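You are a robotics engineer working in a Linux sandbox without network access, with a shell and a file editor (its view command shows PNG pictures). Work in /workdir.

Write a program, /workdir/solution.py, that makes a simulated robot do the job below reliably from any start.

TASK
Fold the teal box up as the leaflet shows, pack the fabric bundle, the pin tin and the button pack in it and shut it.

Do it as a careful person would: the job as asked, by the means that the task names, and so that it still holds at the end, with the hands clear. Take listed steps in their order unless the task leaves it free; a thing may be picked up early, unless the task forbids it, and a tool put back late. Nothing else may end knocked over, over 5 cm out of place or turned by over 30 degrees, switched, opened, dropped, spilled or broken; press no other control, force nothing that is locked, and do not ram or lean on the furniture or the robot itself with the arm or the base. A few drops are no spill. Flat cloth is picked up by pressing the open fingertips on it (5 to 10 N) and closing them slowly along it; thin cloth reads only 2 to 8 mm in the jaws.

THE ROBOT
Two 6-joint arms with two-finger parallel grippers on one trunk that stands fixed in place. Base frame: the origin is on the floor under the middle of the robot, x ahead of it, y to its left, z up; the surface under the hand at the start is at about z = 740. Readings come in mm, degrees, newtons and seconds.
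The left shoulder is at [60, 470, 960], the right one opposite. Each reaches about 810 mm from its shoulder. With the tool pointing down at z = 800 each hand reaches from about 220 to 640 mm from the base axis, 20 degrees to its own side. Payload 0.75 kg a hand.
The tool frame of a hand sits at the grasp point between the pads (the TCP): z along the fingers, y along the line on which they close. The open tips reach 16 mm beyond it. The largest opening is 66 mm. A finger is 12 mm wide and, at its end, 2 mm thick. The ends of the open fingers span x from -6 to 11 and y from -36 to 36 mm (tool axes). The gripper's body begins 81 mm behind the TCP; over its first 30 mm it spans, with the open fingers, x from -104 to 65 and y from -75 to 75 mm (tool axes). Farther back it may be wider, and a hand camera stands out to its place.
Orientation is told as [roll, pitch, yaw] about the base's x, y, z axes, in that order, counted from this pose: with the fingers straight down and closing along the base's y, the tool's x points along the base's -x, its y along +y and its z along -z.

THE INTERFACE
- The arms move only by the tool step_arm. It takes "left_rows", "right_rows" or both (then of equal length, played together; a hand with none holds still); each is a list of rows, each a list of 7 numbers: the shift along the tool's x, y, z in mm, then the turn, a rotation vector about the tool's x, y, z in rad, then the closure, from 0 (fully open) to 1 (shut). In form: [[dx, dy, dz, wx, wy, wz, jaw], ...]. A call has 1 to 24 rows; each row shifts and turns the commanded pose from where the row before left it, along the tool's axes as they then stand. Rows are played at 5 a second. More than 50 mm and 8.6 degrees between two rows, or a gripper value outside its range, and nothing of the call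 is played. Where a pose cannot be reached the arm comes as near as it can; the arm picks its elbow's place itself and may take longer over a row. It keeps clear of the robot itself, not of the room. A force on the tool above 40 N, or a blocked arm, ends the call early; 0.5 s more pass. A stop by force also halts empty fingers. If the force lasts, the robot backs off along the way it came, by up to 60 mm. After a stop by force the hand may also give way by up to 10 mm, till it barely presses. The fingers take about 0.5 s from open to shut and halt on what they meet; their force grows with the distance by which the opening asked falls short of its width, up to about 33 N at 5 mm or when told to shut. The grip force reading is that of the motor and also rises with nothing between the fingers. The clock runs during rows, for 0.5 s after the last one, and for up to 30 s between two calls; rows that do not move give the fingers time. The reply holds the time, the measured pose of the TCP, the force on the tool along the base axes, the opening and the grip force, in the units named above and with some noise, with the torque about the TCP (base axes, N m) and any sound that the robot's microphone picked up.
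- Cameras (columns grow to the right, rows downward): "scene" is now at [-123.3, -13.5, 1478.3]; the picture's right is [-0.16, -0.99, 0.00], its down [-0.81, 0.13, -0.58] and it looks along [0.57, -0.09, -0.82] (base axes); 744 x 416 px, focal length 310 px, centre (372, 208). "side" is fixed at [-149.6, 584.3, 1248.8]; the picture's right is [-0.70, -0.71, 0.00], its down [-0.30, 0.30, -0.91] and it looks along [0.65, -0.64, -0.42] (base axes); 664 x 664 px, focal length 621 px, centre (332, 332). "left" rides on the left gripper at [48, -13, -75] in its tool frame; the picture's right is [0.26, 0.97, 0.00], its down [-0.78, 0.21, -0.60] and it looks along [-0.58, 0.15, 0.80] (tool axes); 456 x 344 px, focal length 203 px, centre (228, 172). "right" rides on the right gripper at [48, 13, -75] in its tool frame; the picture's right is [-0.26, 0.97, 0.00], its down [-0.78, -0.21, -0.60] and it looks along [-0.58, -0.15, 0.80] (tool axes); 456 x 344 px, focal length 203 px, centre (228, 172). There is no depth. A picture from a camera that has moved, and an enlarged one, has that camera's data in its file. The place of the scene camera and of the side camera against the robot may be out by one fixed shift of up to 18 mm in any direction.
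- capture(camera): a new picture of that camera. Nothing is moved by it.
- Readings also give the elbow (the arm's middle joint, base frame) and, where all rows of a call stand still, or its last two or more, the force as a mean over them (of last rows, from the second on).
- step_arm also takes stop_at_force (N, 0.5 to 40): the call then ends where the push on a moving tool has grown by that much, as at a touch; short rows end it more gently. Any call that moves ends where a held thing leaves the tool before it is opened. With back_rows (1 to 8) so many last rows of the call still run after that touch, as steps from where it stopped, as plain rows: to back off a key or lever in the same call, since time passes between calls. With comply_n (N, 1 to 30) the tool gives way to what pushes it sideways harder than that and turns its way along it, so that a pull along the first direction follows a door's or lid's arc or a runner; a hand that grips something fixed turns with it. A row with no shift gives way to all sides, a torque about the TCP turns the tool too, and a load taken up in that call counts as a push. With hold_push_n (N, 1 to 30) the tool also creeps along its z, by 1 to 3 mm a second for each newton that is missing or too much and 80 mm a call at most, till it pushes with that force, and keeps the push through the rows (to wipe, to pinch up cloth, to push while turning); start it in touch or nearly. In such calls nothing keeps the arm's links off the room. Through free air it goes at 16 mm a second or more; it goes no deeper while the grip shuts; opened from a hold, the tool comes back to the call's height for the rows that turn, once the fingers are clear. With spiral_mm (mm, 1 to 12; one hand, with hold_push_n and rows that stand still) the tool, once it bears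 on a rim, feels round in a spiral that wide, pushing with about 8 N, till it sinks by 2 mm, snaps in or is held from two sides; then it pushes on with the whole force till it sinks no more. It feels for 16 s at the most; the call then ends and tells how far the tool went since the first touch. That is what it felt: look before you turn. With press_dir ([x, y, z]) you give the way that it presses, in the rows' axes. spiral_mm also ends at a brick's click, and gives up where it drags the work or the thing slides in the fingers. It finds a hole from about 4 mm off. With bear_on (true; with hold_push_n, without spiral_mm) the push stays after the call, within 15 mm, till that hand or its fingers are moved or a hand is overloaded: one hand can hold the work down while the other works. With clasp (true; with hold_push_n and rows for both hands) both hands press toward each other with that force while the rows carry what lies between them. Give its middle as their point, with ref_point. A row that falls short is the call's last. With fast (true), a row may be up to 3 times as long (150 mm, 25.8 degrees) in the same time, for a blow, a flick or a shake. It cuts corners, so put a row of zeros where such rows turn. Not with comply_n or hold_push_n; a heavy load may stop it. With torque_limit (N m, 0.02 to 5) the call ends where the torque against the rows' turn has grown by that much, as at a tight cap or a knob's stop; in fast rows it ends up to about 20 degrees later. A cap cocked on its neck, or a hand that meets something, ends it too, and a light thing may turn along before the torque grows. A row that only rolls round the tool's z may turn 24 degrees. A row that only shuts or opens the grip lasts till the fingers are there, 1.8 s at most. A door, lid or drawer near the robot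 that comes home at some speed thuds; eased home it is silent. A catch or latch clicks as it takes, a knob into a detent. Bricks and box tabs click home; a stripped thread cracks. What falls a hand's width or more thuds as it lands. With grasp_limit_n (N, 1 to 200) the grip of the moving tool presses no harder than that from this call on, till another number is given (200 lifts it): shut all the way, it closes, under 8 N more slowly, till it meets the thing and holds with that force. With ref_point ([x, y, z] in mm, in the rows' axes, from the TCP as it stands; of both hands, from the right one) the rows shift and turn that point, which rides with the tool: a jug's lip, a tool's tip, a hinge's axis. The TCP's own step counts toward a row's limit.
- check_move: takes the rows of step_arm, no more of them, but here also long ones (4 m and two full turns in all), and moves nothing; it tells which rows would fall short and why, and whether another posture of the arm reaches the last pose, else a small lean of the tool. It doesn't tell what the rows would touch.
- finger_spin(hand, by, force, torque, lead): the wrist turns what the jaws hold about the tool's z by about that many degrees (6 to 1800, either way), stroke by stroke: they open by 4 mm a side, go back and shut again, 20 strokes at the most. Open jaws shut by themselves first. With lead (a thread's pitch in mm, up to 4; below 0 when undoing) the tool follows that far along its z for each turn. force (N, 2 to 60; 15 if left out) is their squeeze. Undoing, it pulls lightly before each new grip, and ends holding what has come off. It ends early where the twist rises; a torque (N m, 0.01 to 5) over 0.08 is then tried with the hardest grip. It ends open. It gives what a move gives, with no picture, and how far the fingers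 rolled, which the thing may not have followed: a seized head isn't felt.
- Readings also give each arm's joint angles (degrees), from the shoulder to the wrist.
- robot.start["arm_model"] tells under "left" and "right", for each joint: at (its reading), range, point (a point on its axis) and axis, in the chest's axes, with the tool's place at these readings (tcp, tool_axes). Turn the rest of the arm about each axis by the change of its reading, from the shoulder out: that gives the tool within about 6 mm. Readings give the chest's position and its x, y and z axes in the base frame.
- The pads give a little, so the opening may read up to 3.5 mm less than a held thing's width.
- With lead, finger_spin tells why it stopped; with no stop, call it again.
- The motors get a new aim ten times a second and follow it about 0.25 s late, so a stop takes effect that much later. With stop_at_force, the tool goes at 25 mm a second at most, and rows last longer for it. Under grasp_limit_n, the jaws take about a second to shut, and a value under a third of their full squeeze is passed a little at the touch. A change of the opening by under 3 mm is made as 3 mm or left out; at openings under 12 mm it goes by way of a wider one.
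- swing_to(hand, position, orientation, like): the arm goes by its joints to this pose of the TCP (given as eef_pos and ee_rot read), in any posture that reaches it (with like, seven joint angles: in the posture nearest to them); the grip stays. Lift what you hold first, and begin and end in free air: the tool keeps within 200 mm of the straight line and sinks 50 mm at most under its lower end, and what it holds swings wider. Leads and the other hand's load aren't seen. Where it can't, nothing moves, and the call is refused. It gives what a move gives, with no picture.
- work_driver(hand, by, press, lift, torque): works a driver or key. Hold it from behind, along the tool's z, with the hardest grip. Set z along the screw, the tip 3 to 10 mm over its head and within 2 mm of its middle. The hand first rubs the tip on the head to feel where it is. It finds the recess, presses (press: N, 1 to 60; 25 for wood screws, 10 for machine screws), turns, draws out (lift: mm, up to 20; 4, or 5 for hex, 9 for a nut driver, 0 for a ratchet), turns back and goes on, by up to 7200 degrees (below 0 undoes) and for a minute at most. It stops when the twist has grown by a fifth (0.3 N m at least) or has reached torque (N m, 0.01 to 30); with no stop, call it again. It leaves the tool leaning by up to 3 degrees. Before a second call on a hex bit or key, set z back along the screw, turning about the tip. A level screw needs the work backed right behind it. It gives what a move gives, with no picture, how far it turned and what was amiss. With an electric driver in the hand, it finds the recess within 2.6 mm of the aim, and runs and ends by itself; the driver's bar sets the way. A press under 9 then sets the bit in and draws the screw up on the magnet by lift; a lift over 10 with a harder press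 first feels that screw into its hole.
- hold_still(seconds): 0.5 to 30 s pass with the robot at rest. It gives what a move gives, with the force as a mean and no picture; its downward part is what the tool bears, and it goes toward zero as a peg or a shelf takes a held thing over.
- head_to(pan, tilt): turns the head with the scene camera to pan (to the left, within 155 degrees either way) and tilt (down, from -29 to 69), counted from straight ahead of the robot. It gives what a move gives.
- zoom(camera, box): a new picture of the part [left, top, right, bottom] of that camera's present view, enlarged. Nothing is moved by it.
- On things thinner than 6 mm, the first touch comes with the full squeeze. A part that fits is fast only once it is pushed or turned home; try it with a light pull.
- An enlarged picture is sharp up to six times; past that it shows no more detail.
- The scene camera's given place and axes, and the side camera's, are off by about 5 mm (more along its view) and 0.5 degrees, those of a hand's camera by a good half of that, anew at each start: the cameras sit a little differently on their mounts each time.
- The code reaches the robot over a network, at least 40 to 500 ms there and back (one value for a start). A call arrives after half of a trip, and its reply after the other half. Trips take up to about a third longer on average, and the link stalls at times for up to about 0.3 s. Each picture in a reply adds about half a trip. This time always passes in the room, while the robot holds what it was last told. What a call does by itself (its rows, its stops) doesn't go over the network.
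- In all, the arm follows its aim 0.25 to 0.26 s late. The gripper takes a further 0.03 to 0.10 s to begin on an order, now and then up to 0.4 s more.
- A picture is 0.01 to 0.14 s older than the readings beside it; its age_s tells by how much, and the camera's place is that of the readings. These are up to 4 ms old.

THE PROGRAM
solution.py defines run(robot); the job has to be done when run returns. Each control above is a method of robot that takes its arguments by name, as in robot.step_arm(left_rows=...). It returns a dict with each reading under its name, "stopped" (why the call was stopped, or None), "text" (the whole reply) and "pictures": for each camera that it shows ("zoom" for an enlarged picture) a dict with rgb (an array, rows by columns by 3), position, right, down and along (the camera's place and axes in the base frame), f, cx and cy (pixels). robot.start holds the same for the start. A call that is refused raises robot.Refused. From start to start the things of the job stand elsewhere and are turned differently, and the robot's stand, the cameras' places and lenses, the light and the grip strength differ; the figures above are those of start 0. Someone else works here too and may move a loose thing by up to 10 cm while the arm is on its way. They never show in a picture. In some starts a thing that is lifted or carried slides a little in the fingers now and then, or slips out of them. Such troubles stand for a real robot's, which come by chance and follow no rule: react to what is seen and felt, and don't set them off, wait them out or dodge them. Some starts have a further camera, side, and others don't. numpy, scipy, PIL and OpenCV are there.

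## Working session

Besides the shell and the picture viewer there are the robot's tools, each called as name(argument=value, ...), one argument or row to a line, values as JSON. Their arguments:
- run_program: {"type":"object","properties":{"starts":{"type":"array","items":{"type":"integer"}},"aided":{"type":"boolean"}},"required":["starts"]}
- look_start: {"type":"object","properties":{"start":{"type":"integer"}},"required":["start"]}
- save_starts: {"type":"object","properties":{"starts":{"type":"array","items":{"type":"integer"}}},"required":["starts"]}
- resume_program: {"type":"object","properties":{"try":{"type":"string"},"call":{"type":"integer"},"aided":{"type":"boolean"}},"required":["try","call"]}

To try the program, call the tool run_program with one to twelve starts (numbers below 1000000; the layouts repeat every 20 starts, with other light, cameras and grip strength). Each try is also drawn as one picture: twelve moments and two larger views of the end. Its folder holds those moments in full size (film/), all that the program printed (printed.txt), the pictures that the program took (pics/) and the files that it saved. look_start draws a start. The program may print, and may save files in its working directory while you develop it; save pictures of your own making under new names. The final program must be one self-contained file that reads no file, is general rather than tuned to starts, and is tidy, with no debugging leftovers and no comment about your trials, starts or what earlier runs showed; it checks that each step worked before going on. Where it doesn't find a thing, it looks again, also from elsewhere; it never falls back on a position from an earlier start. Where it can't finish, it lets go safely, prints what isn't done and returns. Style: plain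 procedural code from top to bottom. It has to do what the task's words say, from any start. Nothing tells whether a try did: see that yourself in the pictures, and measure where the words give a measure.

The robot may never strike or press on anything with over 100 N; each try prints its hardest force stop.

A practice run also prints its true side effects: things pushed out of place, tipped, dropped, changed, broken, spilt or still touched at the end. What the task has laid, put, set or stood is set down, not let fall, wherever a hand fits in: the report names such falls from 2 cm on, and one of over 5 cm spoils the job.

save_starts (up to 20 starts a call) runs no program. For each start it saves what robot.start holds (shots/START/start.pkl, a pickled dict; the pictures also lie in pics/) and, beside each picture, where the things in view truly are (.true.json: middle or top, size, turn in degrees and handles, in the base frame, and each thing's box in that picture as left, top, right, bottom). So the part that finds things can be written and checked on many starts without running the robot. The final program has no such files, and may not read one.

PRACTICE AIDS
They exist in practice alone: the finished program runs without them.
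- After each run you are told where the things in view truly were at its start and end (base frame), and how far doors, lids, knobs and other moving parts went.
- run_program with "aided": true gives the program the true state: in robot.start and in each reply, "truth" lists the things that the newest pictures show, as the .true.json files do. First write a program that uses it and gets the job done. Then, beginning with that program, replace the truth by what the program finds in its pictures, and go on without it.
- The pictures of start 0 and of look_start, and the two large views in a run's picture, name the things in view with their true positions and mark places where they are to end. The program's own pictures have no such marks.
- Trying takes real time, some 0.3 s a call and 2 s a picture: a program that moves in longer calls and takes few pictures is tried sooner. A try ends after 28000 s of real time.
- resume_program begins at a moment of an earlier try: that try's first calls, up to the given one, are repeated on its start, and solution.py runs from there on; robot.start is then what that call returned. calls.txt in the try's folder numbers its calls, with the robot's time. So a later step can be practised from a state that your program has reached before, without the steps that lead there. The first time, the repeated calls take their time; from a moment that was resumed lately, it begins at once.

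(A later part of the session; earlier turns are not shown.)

```bash
cd /workdir; ls dev runs; wc -l dev/*.py; cat mk.py; cat dev/base.py
```

```text
dev:
a1.py
a2.py
a3.py
a4.py
a5.py
a6.py
base.py
dbg.py
e1.py
e2.py
e3.py
e4.py
e5.py
e6.py
e7.py
e8.py
e9.py
fake.py
fold.py
g1.py
geo.py
kin.py
lib0.py
look.py
rect.py
t1.py
track.py
vis.py

runs:
003_start2
004_start2
005_start13
005_start6
006_start13
007_start13
008_start13
009_start13
009_start2
010_start2
011_start2
012_start2
013_start2
014_start2
015_start0
015_start7
016_start0
017_start0
018_start2
019_start2
   20 dev/a1.py
   13 dev/a2.py
   30 dev/a3.py
   28 dev/a4.py
   20 dev/a5.py
   19 dev/a6.py
  351 dev/base.py
   44 dev/dbg.py
   30 dev/e1.py
   24 dev/e2.py
   29 dev/e3.py
   25 dev/e4.py
    7 dev/e5.py
   20 dev/e6.py
   32 dev/e7.py
    6 dev/e8.py
   24 dev/e9.py
   37 dev/fake.py
   83 dev/fold.py
   12 dev/g1.py
   40 dev/geo.py
   22 dev/kin.py
   43 dev/lib0.py
  303 dev/look.py
   18 dev/rect.py
   15 dev/t1.py
   40 dev/track.py
   46 dev/vis.py
 1381 total
#!/usr/bin/env python3
"""mk.py exp.py [run call] : builds solution.py from dev parts; with run+call embeds that checkpoint (resume(r) restores it)"""
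import sys,base64,glob,pickle,os,zlib
parts=[p for p in ('base','look','track','fold','pack') if os.path.exists(f'dev/{p}.py')]
s=''.join(open(f'dev/{p}.py').read() for p in parts)+open('dev/dbg.py').read()
if len(sys.argv)>2:
    f=glob.glob(f'runs/{sys.argv[2]}*/ck{sys.argv[3]}.pkl')[0]; st=pickle.load(open(f,'rb'))
    for k,v in list(st.items()):
        if k.endswith(' view'): st[k]=dict(v,rgb=v['rgb']*0)
    st.pop('dcam',None)
    import numpy as np
    for h in('left','right'): st[h]['push']=np.r_[st[h]['push'],0,0,0][:6]
    s+=f'''
CK={base64.b64encode(zlib.compress(pickle.dumps(st)))!r}
def resume(r):
    global robot
    import base64,zlib
    robot=Counting(r); NC[0]={sys.argv[3]}; state.update(pickle.loads(zlib.decompress(base64.b64decode(CK)))); state['outline']=outline_map()
'''
    print(f)
open('solution.py','w').write(s+open(sys.argv[1]).read())
import numpy as np
import cv2
from scipy import ndimage
from scipy.optimize import least_squares
from scipy.spatial.transform import Rotation

HANDS = ("left", "right")
TABLE = 740.0
DOWN = np.diag([-1.0, 1.0, -1.0])

robot = None
state = {}


class Trouble(Exception):
    pass


# ---------------------------------------------------------------- small geometry

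def turn(v):
    return cv2.Rodrigues(np.asarray(v, float))[0]


def turn_of(R):
    return Rotation.from_matrix(R).as_rotvec()


def rx(a):
    c, s = np.cos(a), np.sin(a)
    return np.array([[1, 0, 0], [0, c, -s], [0, s, c]])


def ry(a):
    c, s = np.cos(a), np.sin(a)
    return np.array([[c, 0, s], [0, 1, 0], [-s, 0, c]])


def rz(a):
    c, s = np.cos(a), np.sin(a)
    return np.array([[c, -s, 0], [s, c, 0], [0, 0, 1]])


def unit(v):
    v = np.asarray(v, float)
    return v / np.linalg.norm(v)


def wrap(a):
    return (a + np.pi) % (2 * np.pi) - np.pi


def sind(a):
    return np.sin(np.radians(a))


def cosd(a):
    return np.cos(np.radians(a))


# ---------------------------------------------------------------- arm model

SHOULDER = {"left": np.array([60.0, 470.0, 960.0]), "right": np.array([60.0, -470.0, 960.0])}
UPPER_ARM = np.array([59.55, 0.0, 300.0])
FOREARM = 300.0
HAND = 199.7
FLANGE = np.array([[0, 0, 1.0], [0, 1, 0], [-1, 0, 0]])
TIP = np.array([3.0, 0.0, 16.0])
OPENING = 66.0
STIFFNESS = np.array([43, 265, 227, 10.4, 37, 10.4])
LIMITS = np.radians([[-175, -104, 2, -175, -105, -175], [175, 70, 178, 175, 126, 175]])


def chain(hand, q):
    """Elbow, wrist, TCP and tool axes for the joint angles q."""
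    upper = rz(q[0]) @ ry(q[1])
    elbow = SHOULDER[hand] + upper @ UPPER_ARM
    fore = upper @ ry(q[2] - np.pi / 2)
    wrist = elbow + FOREARM * fore[:, 0]
    R = fore @ rx(q[3]) @ ry(q[4]) @ rx(q[5]) @ FLANGE
    return elbow, wrist, wrist + HAND * R[:, 2], R


def push_lead(hand, q, push):
    """How far the aim must lead each joint for the fingertips to push with a force and a torque (N, N mm)."""
    elbow, wrist, p, R = chain(hand, q)
    p = p + R @ TIP
    across = rz(q[0])[:, 1]
    fore = unit(wrist - elbow)
    joints = [(SHOULDER[hand], [0, 0, 1]), (SHOULDER[hand], across), (elbow, across), (wrist, fore),
              (wrist, turn(fore * q[3]) @ across), (wrist, R[:, 2])]
    return np.array([(np.cross(p - at, push[:3]) + push[3:]) @ axis for at, axis in joints]) / 1000 / STIFFNESS


def joints_for(hand, p, R, like):
    """Joint angles of a TCP pose, in the wrist posture nearest to `like`; None if out of reach."""
    w = p - HAND * R[:, 2] - SHOULDER[hand]
    out = np.hypot(w[0], w[1])
    d = np.hypot(out, w[2])
    a = np.linalg.norm(UPPER_ARM)
    if d > a + FOREARM - 0.01:
        return None
    q0 = np.arctan2(w[1], w[0])
    rise = np.arctan2(w[2], out)
    q1 = np.pi / 2 - rise - np.arccos((a * a + d * d - FOREARM ** 2) / (2 * a * d)) - np.arctan2(UPPER_ARM[0], UPPER_ARM[2])
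    dip = np.arccos((FOREARM ** 2 + d * d - a * a) / (2 * FOREARM * d)) - rise
    M = (rz(q0) @ ry(dip)).T @ R @ FLANGE.T
    wrist = np.array([np.arctan2(M[1, 0], -M[2, 0]), np.arccos(np.clip(M[0, 0], -1, 1)), np.arctan2(M[0, 1], M[0, 2])])
    both = [like[3:] + wrap(w - like[3:]) for w in (wrist, wrist * [1, -1, 1] + [np.pi, 0, np.pi])]
    return np.r_[q0, q1, dip - q1 + np.pi / 2, min(both, key=lambda w: np.abs(w - like[3:]).sum())]


def read_pose(hand, reply):
    R = Rotation.from_euler("xyz", reply[hand + "_ee_rot"], degrees=True).as_matrix() @ DOWN
    return np.array(reply[hand + "_eef_pos"], float), R


def read_joints(hand, reply):
    mirror = [-1, 1, 1, 1, 1, 1] if hand == "left" else [1, 1, 1, 1, 1, 1]
    told = np.radians(np.array(reply[hand + "_joint angles"])[[0, 1, 3, 4, 5, 6]]) * mirror
    if hand == "left":
        told[[3, 5]] *= -1
    q = joints_for(hand, *read_pose(hand, reply), told)
    return told if q is None or abs(told[4]) < 0.1 else q


def tip_pose(hand, q):
    """Where the point between the fingertips truly is at the read joint angles q."""
    arm = state[hand]
    _, _, p, R = chain(hand, q + arm["offset"])
    return p + arm["shift"] + R @ TIP, R


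def tip_joints(hand, p, R, like):
    arm = state[hand]
    q = joints_for(hand, p - arm["shift"] - R @ TIP, R, like + arm["offset"])
    return None if q is None else q - arm["offset"]


def tip(hand):
    return tip_pose(hand, state[hand]["q"])


def joint_load(hand, q):
    """Share of its usual gravity load that each joint bears; friction grows with it."""
    elbow, wrist, p, _ = chain(hand, q)
    out = np.array([np.cos(q[0]), np.sin(q[0]), 0])
    e, w, g = ((x - SHOULDER[hand]) @ out for x in (elbow, wrist, (wrist + p) / 2))
    shoulder = (0.85 * e + 0.45 * w + 0.9 * g) / 815
    bend = (0.45 * (w - e) + 0.9 * (g - e)) / 365
    return np.array([1, 0.25 + 0.75 * shoulder, 0.25 + 0.75 * bend, 1, 1, 1])


# ---------------------------------------------------------------- moving

def begin(the_robot):
    global robot
    robot = the_robot
    state["reply"] = robot.start
    for hand in HANDS:
        q = read_joints(hand, robot.start)
        state[hand] = dict(q=q, goal=q, aim=read_pose(hand, robot.start), way=np.zeros(6), trim=np.zeros(6), gap=OPENING, push=np.zeros(6),
                           lag=np.radians([[0.18, 0.8, 0.55, 0.0, 0.48, 0.3], [-0.18, -1.3, -0.85, -0.5, -0.48, 0.0]]),
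                           offset=np.zeros(6), shift=np.zeros(3), mount=np.zeros(6))


def note(reply):
    state["reply"] = reply
    for hand in HANDS:
        state[hand]["q"] = read_joints(hand, reply)


def joint_lead(hand, q, way):
    """How far the aim must lead each joint to overcome its friction."""
    lag = state[hand]["lag"]
    return (lag.mean(0) + way * (lag[0] - lag[1]) / 2) * joint_load(hand, q)


def row_to(hand, q, gap, push):
    """The row that takes the aim to where the joints come to stand at q."""
    arm = state[hand]
    way = np.clip(arm["way"] + (q - arm["goal"]) / np.radians([0.1, 0.15, 0.25, 0.3, 0.3, 0.3]), -1, 1)
    arm["trim"] = arm["trim"] * np.clip(1 - np.abs(way - arm["way"]), 0, 1) * np.exp(-np.abs(q - arm["goal"]) / 0.2)
    arm.update(way=way, goal=q, gap=gap, push=push)
    _, _, p, R = chain(hand, q + joint_lead(hand, q, way) + push_lead(hand, q, push) + arm["trim"])
    p0, R0 = arm["aim"]
    arm["aim"] = (p, R)
    return np.r_[R0.T @ (p - p0), turn_of(R0.T @ R), np.clip(1 - gap / OPENING, 0, 1)]


def split_row(row, n):
    step = turn(row[3:6] / n)
    rows, shift = [], row[:3] / n
    for _ in range(n):
        rows.append([float(x) for x in np.r_[shift, row[3:6] / n, row[6]]])
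        shift = step.T @ shift
    return rows


def take_up(hand):
    """After a call that ended early: goes on from where the hand stands."""
    state[hand].update(goal=state[hand]["q"], aim=read_pose(hand, state["reply"]), way=np.zeros(6), trim=np.zeros(6), push=np.zeros(6))


def play(tracks, **options):
    """Plays lists of (joint angles, finger gap), of equal length for both hands."""
    rows = {hand: [] for hand in tracks}
    for points in zip(*tracks.values()):
        long = [row_to(hand, *point) for hand, point in zip(tracks, points)]
        n = max(1 + int(max(np.linalg.norm(r[:3]) / 49, np.linalg.norm(r[3:6]) / 0.148)) for r in long)
        for hand, row in zip(tracks, long):
            rows[hand] += split_row(row, n)
    count = len(next(iter(rows.values())))
    for k in range(0, count, 24):
        note(robot.step_arm(**{hand + "_rows": rows[hand][k:k + 24] for hand in rows}, **options))
        short = [key + str(value) for key, value in state["reply"].items() if "out of reach" in key]
        if state["reply"]["stopped"] or short:
            for hand in tracks:
                take_up(hand)
            return state["reply"]["stopped"] or short[0]
    return None


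def goal(hand):
    return (*tip_pose(hand, state[hand]["goal"]), state[hand]["gap"], state[hand]["push"])


def lay_out(paths, speed, swivel):
    """Joint tracks along straight lines through the stations (tip point, tool axes, finger gap)."""
    last = {hand: goal(hand) for hand in paths}
    q = {hand: state[hand]["goal"] for hand in paths}
    tracks = {hand: [] for hand in paths}
    for k in range(max(map(len, paths.values()))):
        ends = {hand: path[min(k, len(path) - 1)] for hand, path in paths.items()}
        ends = {hand: (*end[:3], np.concatenate([*end[3:], np.zeros(6)])[:6]) for hand, end in ends.items()}
        twist = {hand: turn_of(last[hand][1].T @ ends[hand][1]) for hand in paths}
        n = max(1 + int(max(np.linalg.norm(ends[h][0] - last[h][0]) / speed, np.linalg.norm(twist[h]) / np.radians(swivel),
                            np.linalg.norm((ends[h][3] - last[h][3])[:3]) / 4)) for h in paths)
        for hand in paths:
            (p0, R0, g0, f0), (p1, _, g1, f1) = last[hand], ends[hand]
            for s in np.arange(1, n + 1) / n:
                q[hand] = tip_joints(hand, p0 + s * (p1 - p0), R0 @ turn(s * twist[hand]), q[hand])
                if q[hand] is None or (q[hand] < LIMITS[0]).any() or (q[hand] > LIMITS[1]).any():
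                    raise Trouble(f"the {hand} hand can't reach {np.round(p1)}")
                tracks[hand].append((q[hand], g0 + s * (g1 - g0), f0 + s * (f1 - f0)))
        last = ends
    return tracks


def learn_friction(hand):
    arm = state[hand]
    aim = joints_for(hand, *arm["aim"], arm["q"])
    if aim is None:
        return
    seen = (aim - arm["q"]) / joint_load(hand, arm["q"])
    for j in range(6):
        if abs(arm["way"][j]) == 1:
            side = int(arm["way"][j] < 0)
            arm["lag"][side, j] += 0.3 * np.clip(seen[j] - arm["lag"][side, j], -0.012, 0.012)


def settle(hands, within=1.0, tries=4):
    """Corrects the aim in free air until the fingertips stand where they should."""
    for _ in range(tries):
        tracks = {}
        for hand in hands:
            arm = state[hand]
            if np.linalg.norm(tip(hand)[0] - goal(hand)[0]) <= within:
                continue
            miss = arm["goal"] - arm["q"]
            acts = np.abs(miss) > np.radians([0.04, 0.04, 0.06, 0.12, 0.12, 0.5])
            same = miss * arm["way"] > 0
            before = joint_lead(hand, arm["goal"], arm["way"])
            arm["way"] = np.where(acts, np.sign(miss), arm["way"])
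            change = joint_lead(hand, arm["goal"], arm["way"]) - before
            arm["trim"] = np.where(acts, np.where(same, arm["trim"] + miss - change, -0.12 * change), arm["trim"])
            tracks[hand] = [(arm["goal"], arm["gap"], arm["push"])] * 2
        if not tracks:
            return
        play(tracks)


def posture(hand, p, R):
    """The usual joint angles for a pose of the fingertips; None if there are none."""
    q = tip_joints(hand, p, R, np.radians([0, 0, 0, 0, 60, 0]))
    if q is not None and q[4] < 0 and abs(q[3]) > np.pi / 3:
        q = tip_joints(hand, p, R, q * [1, 1, 1, 1, -1, 1] + [0, 0, 0, np.pi, 0, np.pi])
    if q is not None:
        q = wrap(q)
    return None if q is None or (q < LIMITS[0]).any() or (q > LIMITS[1]).any() else q


def lay_out_by_joints(paths, speed):
    """Joint tracks that go from station to station with all joints turning evenly."""
    last = {hand: (state[hand]["goal"], state[hand]["gap"]) for hand in paths}
    tracks = {hand: [] for hand in paths}
    for k in range(max(map(len, paths.values()))):
        ends = {}
        for hand, path in paths.items():
            p, R, gap = path[min(k, len(path) - 1)][:3]
            ends[hand] = (posture(hand, p, R), gap)
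            if ends[hand][0] is None:
                raise Trouble(f"the {hand} hand can't reach {np.round(p)}")
        n = max(1 + int(max(np.linalg.norm(tip_pose(h, ends[h][0])[0] - tip_pose(h, last[h][0])[0]) / speed,
                            np.abs(ends[h][0] - last[h][0]).max() / 0.14)) for h in paths)
        for hand in paths:
            (q0, g0), (q1, g1) = last[hand], ends[hand]
            tracks[hand] += [(q0 + s * (q1 - q0), g0 + s * (g1 - g0), np.zeros(6)) for s in np.arange(1, n + 1) / n]
        last = ends
    return tracks


def move(speed=35, swivel=7, within=None, swing=False, **paths):
    options = {k: paths.pop(k) for k in list(paths) if k not in HANDS}
    paths = {hand: path if isinstance(path, list) else [path] for hand, path in paths.items()}
    tracks = lay_out_by_joints(paths, speed) if swing else lay_out(paths, speed, swivel)
    if within:
        for track in tracks.values():
            track.append(track[-1])
    stopped = play(tracks, **options)
    if stopped:
        raise Trouble(stopped)
    if within:
        for hand in paths:
            learn_friction(hand)
        settle(list(paths), within)


def axes(along, across):
    """Tool axes with the fingers along `along` and closing as nearly as can be along `across`."""
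    z = unit(along)
    y = unit(np.asarray(across, float) - z * (z @ across))
    return np.array([np.cross(y, z), y, z]).T



def leaning(hand, p, lean, roll=0):
    """Tool axes at p whose top leans toward the hand's own shoulder, rolled about the fingers."""
    heading = np.arctan2(*(p - SHOULDER[hand])[1::-1])
    return rz(heading) @ ry(np.radians(-lean)) @ DOWN @ rz(np.radians(roll))


def wrist_reach(hand, p, R):
    return np.linalg.norm(p - (HAND + TIP[2]) * R[:, 2] - SHOULDER[hand])


def felt_force(hand):
    """The force at the fingertips that explains best why the joints fall short of their goal."""
    arm = state[hand]
    leads = np.array([push_lead(hand, arm["goal"], f) for f in np.eye(6)[:3]]).T
    return np.r_[np.linalg.lstsq(leads, arm["goal"] - arm["q"], rcond=None)[0], 0, 0, 0]
```

```bash
cd /workdir; cat dev/look.py
```

```text
# ---------------------------------------------------------------- the blank and the cameras

CARD = 3.0
HALF_OUTLINE = [(0, -193), (27, -193), (29.3, -196.3), (60.3, -196.3), (63, -193), (75.7, -193), (78.6, -138.7), (83, -138.7),
                (83, -86.6), (85, -86.6), (85, -143), (120.3, -143), (130.3, -123), (130.3, -84), (132.5, -84), (132.5, 83.7),
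                (130.3, 83.7), (130.3, 121.4), (120.3, 141.7), (85, 141.7), (85, 84), (81.5, 84), (81.5, 137.8), (77.2, 137.8),
                (77.2, 143.6), (84, 145.2), (91.8, 149), (103.3, 161.3), (111.8, 175), (120, 191.6), (120, 277.4), (78, 293.8),
                (77.5, 301.5), (72.3, 301.5), (60.7, 343.8), (0, 343.8)]
SLOT = [(26.4, -82.4), (63.1, -82.4), (63.1, -77.8), (26.4, -77.8)]
MAP_CORNER = np.array([-240.0, -300.0])
MAP_SCALE = 3


def outline_map():
    """Signed distance to the flat blank's outline, on a grid in the blank's own frame."""
    inside = np.zeros((750 * MAP_SCALE, 480 * MAP_SCALE), np.uint8)
    for shape, value in ((HALF_OUTLINE, 1), (SLOT, 0)):
        for side in (1, -1):
            corners = (np.array(shape) * [side, 1] - MAP_CORNER) * MAP_SCALE
            cv2.fillPoly(inside, [np.round(corners * 16).astype(np.int32)], value, shift=4)
    return (cv2.distanceTransform(1 - inside, cv2.DIST_L2, 5) - cv2.distanceTransform(inside, cv2.DIST_L2, 5)) / MAP_SCALE


def off_outline(xy):
    grid = (xy - MAP_CORNER) * MAP_SCALE
    return ndimage.map_coordinates(state["outline"], [grid[..., 1], grid[..., 0]], order=1, mode="nearest")


def camera_pose(name, picture, q=None):
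    """Place and axes (right, down, along) of a picture's camera, corrected by the calibration."""
    at = np.array(picture["position"], float)
    A = Rotation.from_matrix(np.array([picture["right"], picture["down"], picture["along"]], float).T).as_matrix()
    if name == "scene":
        return at + state["scene"][:3], A @ turn(state["scene"][3:])
    q = state[name]["q"] if q is None else q
    _, _, told, T = chain(name, q)
    p, R = tip_pose(name, q)
    mount = state[name]["mount"]
    return p + R @ (T.T @ (at - told) + mount[:3] - TIP), R @ turn(mount[3:]) @ T.T @ A


def take(name, around=None, radius=None):
    """A picture with its calibrated camera; enlarged to the ball of `radius` about `around` if given."""
    if around is None:
        picture = robot.capture(camera=name)["pictures"][name]
        state[name + " view"] = dict(picture, q=state[name]["q"] if name in HANDS else None)
    else:
        whole = dict(state[name + " view"])
        whole["at"], whole["axes"] = camera_pose(name, whole, whole.get("q"))
        if name in HANDS:
            (p0, R0), (p1, R1) = tip_pose(name, whole["q"]), tip(name)
            whole["at"], whole["axes"] = p1 + R1 @ R0.T @ (whole["at"] - p0), R1 @ R0.T @ whole["axes"]
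        height, width = whole["rgb"].shape[:2]
        half = min(max(radius * whole["f"] / np.linalg.norm(around - whole["at"]), height / 12), height / 2)
        half = np.array([half * width / height, half])
        middle = np.clip(project(whole, around), half, [width, height] - half)
        picture = robot.zoom(camera=name, box=[int(x) for x in np.r_[middle - half, middle + half]])["pictures"]["zoom"]
    picture = dict(picture, name=name)
    picture["at"], picture["axes"] = camera_pose(name, picture)
    return picture


def project(picture, points):
    local = (np.asarray(points, float) - picture["at"]) @ picture["axes"]
    return local[..., :2] / local[..., 2:] * picture["f"] + [picture["cx"], picture["cy"]]


def sight_lines(picture, pixels):
    flat = (np.asarray(pixels, float) - [picture["cx"], picture["cy"]]) / picture["f"]
    return np.concatenate([flat, np.ones_like(flat[..., :1])], -1)


def on_level(picture, pixels, z):
    lines = sight_lines(picture, pixels) @ picture["axes"].T
    return picture["at"] + lines * (z - picture["at"][2]) / np.minimum(lines[..., 2:], -1e-3)


def teal_mask(picture):
    rgb = cv2.GaussianBlur(picture["rgb"].astype(np.float32), (0, 0), 0.7)
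    r, g, b = np.moveaxis(rgb, 2, 0)
    return (((g + b) / 2 - r) / (rgb.mean(2) + 20) > 0.25) & (g > 0.85 * b) & (b > 0.7 * g), rgb


def blank_edge(picture):
    """Sub-pixel points where the large teal patches border on something light."""
    mask, rgb = teal_mask(picture)
    count, labels, stats, _ = cv2.connectedComponentsWithStats(mask.astype(np.uint8))
    if count < 2:
        return np.zeros((0, 2)), mask
    mask = np.isin(labels, 1 + np.flatnonzero(stats[1:, 4] > 0.15 * stats[1:, 4].max()))
    contours, _ = cv2.findContours(mask.astype(np.uint8), cv2.RETR_LIST, cv2.CHAIN_APPROX_NONE)
    points = np.concatenate(contours)[:, 0]
    points = points[(points > 5).all(1) & (points < np.array(mask.shape[::-1]) - 6).all(1)]
    dy, dx = np.gradient(cv2.GaussianBlur(mask.astype(np.float32), (0, 0), 1.5))
    outward = -np.c_[dx[points[:, 1], points[:, 0]], dy[points[:, 1], points[:, 0]]]
    outward /= np.linalg.norm(outward, axis=1, keepdims=True) + 1e-9
    steps = np.arange(-4, 4.1, 0.5)
    across = points[:, None] + outward[:, None] * steps[:, None]
    r, g, b = (ndimage.map_coordinates(rgb[..., k], [across[..., 1], across[..., 0]], order=1) for k in range(3))
    teal = (g + b) / 2 - r
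    clear = (r[:, -1] > 0.9 * g[:, 0]) & (teal[:, 0] - teal[:, -1] > 12)
    share = np.clip((teal - teal[:, -1:]) / np.maximum(teal[:, :1] - teal[:, -1:], 1), 0, 1)
    return (points + outward * (steps[0] + 0.5 * (share.sum(1) - 0.5))[:, None])[clear] + 0.5, mask


def slope(function, x, step):
    return np.array([(function(x + d) - function(x - d)) / (2 * step) for d in np.eye(len(x)) * step]).T


def robust_fit(function, x, scales):
    for scale in scales:
        fit = least_squares(function, x, lambda x: slope(function, x, 0.3), loss="cauchy", f_scale=scale, max_nfev=30)
        x = fit.x
    return fit


def find_blank(picture):
    """Middle of the floor panel and turn (x, y, angle) of the flat blank, or None."""
    pixels, mask = blank_edge(picture)
    if len(pixels) < 150:
        return None
    edge = on_level(picture, pixels[::max(1, len(pixels) // 400)], TABLE + CARD)[:, :2]
    middle = np.median(on_level(picture, np.argwhere(mask)[::20, ::-1], TABLE + CARD)[:, :2], 0)

    def misses(x):
        return off_outline((edge - x[:2]) @ rz(x[2] / 200)[:2, :2])

    guesses = [np.r_[middle + [dx, dy] - rz(a)[:2, 1] * 70, a * 200]
               for a in np.radians(np.arange(0, 360, 6)) for dx in range(-60, 61, 20) for dy in range(-60, 61, 20)]
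    guesses.sort(key=lambda x: np.minimum(np.abs(misses(x)), 15).mean())
    fit = min((robust_fit(misses, x, (8, 2)) for x in guesses[:5]), key=lambda fit: fit.cost)
    return fit.x / [1, 1, 200] if np.mean(np.abs(fit.fun) < 8) > 0.7 else None


def blank_frame(place):
    return np.array([place[0], place[1], TABLE]), rz(place[2])


def camera_over_blank(picture, place):
    """The camera's pose in the blank's frame, from the outline, with its weights; None if unclear."""
    pixels, _ = blank_edge(picture)
    if len(pixels) < 120:
        return None
    lines = sight_lines(picture, pixels[::max(1, len(pixels) // 500)])
    origin, B = blank_frame(place)
    at, A = B.T @ (picture["at"] - origin), B.T @ picture["axes"]

    def misses(x):
        rays = lines @ (turn(x[3:] / 200) @ A).T
        depth = (CARD - at[2] - x[2]) / np.minimum(rays[:, 2], -0.05)
        return np.r_[off_outline((at + x[:3] + rays * depth[:, None])[:, :2]) * picture["f"] / depth, 0.03 * x]

    for start in [np.zeros(6)] + list(np.eye(6)[3:] * 20) + list(np.eye(6)[3:] * -20):
        fit = robust_fit(misses, start, (10, 3, 0.7))
        if np.mean(np.abs(fit.fun[:-6]) < 1.2) > 0.78:
            spread = 4 * np.linalg.inv(fit.jac.T @ fit.jac) + 0.09 * np.eye(6)
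            return at + fit.x[:3], turn(fit.x[3:] / 200) @ A, np.linalg.cholesky(np.linalg.inv(spread)).T
    return None


def set_calibration(x):
    """Unpacks the calibration numbers, each in units of its expected size."""
    state["scene"] = x[:6] * np.r_[[12] * 3, [0.009] * 3]
    for hand, y in zip(HANDS, x[6:36].reshape(2, 15)):
        offset = y[:6] * np.radians([1, 0.4, 0.4, 4, 4, 5])
        ahead = np.radians([0, 10, 110, 0, 60, 0])
        shift = chain(hand, ahead)[2] - chain(hand, ahead + offset)[2] + 2.5 * y[6:9]
        state[hand].update(offset=offset, shift=shift, mount=y[9:] * np.r_[[3] * 3, [0.005] * 3])


def fit_calibration(views, places):
    """Joint offsets, camera mounts and the blank's places that agree best with all views."""
    def misses(x):
        set_calibration(x[:36])
        out = [x[:36]]
        for name, picture, q, index, (at, A, weights) in views:
            origin, B = blank_frame(x[36:].reshape(-1, 3)[index] / [1, 1, 200])
            p, R = camera_pose(name, picture, q)
            out.append(weights @ np.r_[B.T @ (p - origin) - at, 200 * turn_of(B.T @ R @ A.T)])
        return np.concatenate(out)

    x = np.r_[state["calibration"], (np.array(places) * [1, 1, 200]).ravel()]
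    fit = least_squares(misses, x, loss="soft_l1", f_scale=3, max_nfev=12)
    state["calibration"] = fit.x[:36]
    set_calibration(fit.x[:36])
    return list(fit.x[36:].reshape(-1, 3) / [1, 1, 200]), np.sqrt(np.mean(fit.fun[36:] ** 2))


def rest_station(hand):
    return np.array([330.0, 400.0 if hand == "left" else -400.0, 980.0]), DOWN, OPENING


def look_for_blank():
    for _ in range(3):
        place = find_blank(take("scene"))
        if place is not None:
            origin, B = blank_frame(place)
            picture = take("scene", origin + B @ [0, 70, 0], 210)
            seen = camera_over_blank(picture, place)
            if seen:
                return place, picture, seen
        move(**{hand: (rest_station(hand)[0] + [-40, 100 if hand == "left" else -100, 0], DOWN, OPENING) for hand in HANDS})
    raise Trouble("the flat box isn't to be seen")


def survey_stations(hand, place):
    """Poses of varied lean and roll from which the hand's camera sees much of the blank's outline."""
    origin, B = blank_frame(place)
    side = 1 if hand == "left" else -1
    stations = []
    for out, across, roll, height, shift in ((10, 0, 0, 230, 0), (25, 25, -50, 150, -50), (15, 0, -115, 130, 40), (25, -25, -50, 110, 70),
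                                             (10, -30, 0, 90, 0), (-5, 0, 50, 120, 60), (15, 0, 115, 110, -30), (30, 22, 50, 130, 0)):
        target = origin + B @ [0, shift - 30 * side, 0]
        heading = np.arctan2(*(target - SHOULDER[hand])[1::-1])
        R = rz(heading) @ ry(np.radians(-out)) @ rx(np.radians(across)) @ DOWN @ rz(np.radians(roll) * side)
        view = R @ [-0.45, 0, 0.89]
        p = target + view * height / view[2]
        p[0] = max(p[0], 300)
        back = unit((SHOULDER[hand] - p) * [1, 1, 0])
        while np.linalg.norm(p - (HAND + TIP[2]) * R[:, 2] - SHOULDER[hand]) > 565:
            p = p + 10 * back
        if posture(hand, p, R) is not None:
            stations.append((p, R, OPENING))
    return stations


SPOT = np.array([405.0, -25.0, np.radians(195)])


def off_spot(place):
    return max(np.linalg.norm((place - SPOT)[:2]), 200 * abs(wrap(place[2] - SPOT[2])))


def drag_blank(place):
    """Presses on the blank with both hands and slides it toward the spot where it is folded."""
    origin, B = blank_frame(place)
    spots = [np.array([x, y, CARD]) for y in (-140, -100, -60, -20) for x in (0, -40, 40)]
    spots = [s for s in spots if (origin + B @ s)[0] > 300 and np.linalg.norm((origin + B @ s - SHOULDER["left"])[:2]) < 705]
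    points = {"left": spots[0], "right": [-20, 220, CARD]} if spots else {"right": [0, 70, CARD]}
    step = np.r_[(SPOT - place)[:2], wrap(SPOT[2] - place[2]) if spots else 0]

    def at(hand, share):
        origin, B = blank_frame(place + share * step)
        return origin + B @ points[hand]

    def tool(hand, share):
        p = at(hand, share)
        lean = next((a for a in range(10, 36, 5) if wrist_reach(hand, p, leaning(hand, p, a)) < 560), 35)
        return leaning(hand, p, lean)

    move(**{hand: (at(hand, 0) + [0, 0, 60], tool(hand, 0), 8) for hand in points}, swing=True, within=4)
    move(**{hand: (at(hand, 0) - [0, 0, 9], tool(hand, 0), 8) for hand in points}, speed=10)
    high = {hand: [0, 0, tip(hand)[0][2] - TABLE - CARD] for hand in points}
    push = np.array([0, 0, -4.0])
    move(**{hand: [(at(hand, s) + high[hand], tool(hand, s), 8, push) for s in np.linspace(0, 1, 4)] for hand in points}, speed=10)
    for _ in range(2):
        move(**{hand: (*goal(hand)[:3], goal(hand)[3] + np.clip(felt_force(hand), -2, 2) * [1, 1, 0, 0, 0, 0]) for hand in points})
    move(**{hand: [(tip(hand)[0] + [0, 0, z], tool(hand, 1), 8) for z in (10, 90)] for hand in points}, speed=20)
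    move(**{hand: rest_station(hand) for hand in HANDS}, speed=45, swing=True)


def bring_to_spot(within):
    for _ in range(4):
        place, picture, seen = look_for_blank()
        if off_spot(place) < within:
            return place, picture, seen
        drag_blank(place)
    raise Trouble("the flat box can't be slid to where both hands reach it")


def calibrate():
    """Finds the blank and, with it as the target, the true geometry of both arms and the cameras."""
    state["outline"] = outline_map()
    state["calibration"] = np.zeros(36)
    set_calibration(state["calibration"])
    move(**{hand: rest_station(hand) for hand in HANDS}, within=5)
    note(robot.head_to(pan=0, tilt=54))
    place, picture, seen = bring_to_spot(25)
    places, views = [place], [("scene", picture, None, 0, seen)]
    for hand in HANDS:
        for _ in range(3):
            found = []
            for station in survey_stations(hand, places[-1]):
                move(**{hand: station}, speed=45, within=50, swing=True)
                picture = take(hand)
                seen = camera_over_blank(picture, places[-1])
                if seen:
                    found.append((hand, picture, state[hand]["q"], len(places) - 1, seen))
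                    if len(found) in (1, 3):
                        places, _ = fit_calibration(views + found, places)
            move(**{hand: rest_station(hand)}, speed=45, swing=True)
            place, picture, seen = look_for_blank()
            if np.linalg.norm((place - places[-1])[:2]) < 4 and abs(wrap(place[2] - places[-1][2])) < 0.02 and len(found) >= 5:
                views += found
                break
            places.append(place)
            views.append(("scene", picture, None, len(places) - 1, seen))
        else:
            raise Trouble(f"the {hand} arm can't be calibrated")
        places, miss = fit_calibration(views, places)
    state["box"] = blank_frame(bring_to_spot(10)[0])
    return miss, len(views)
```

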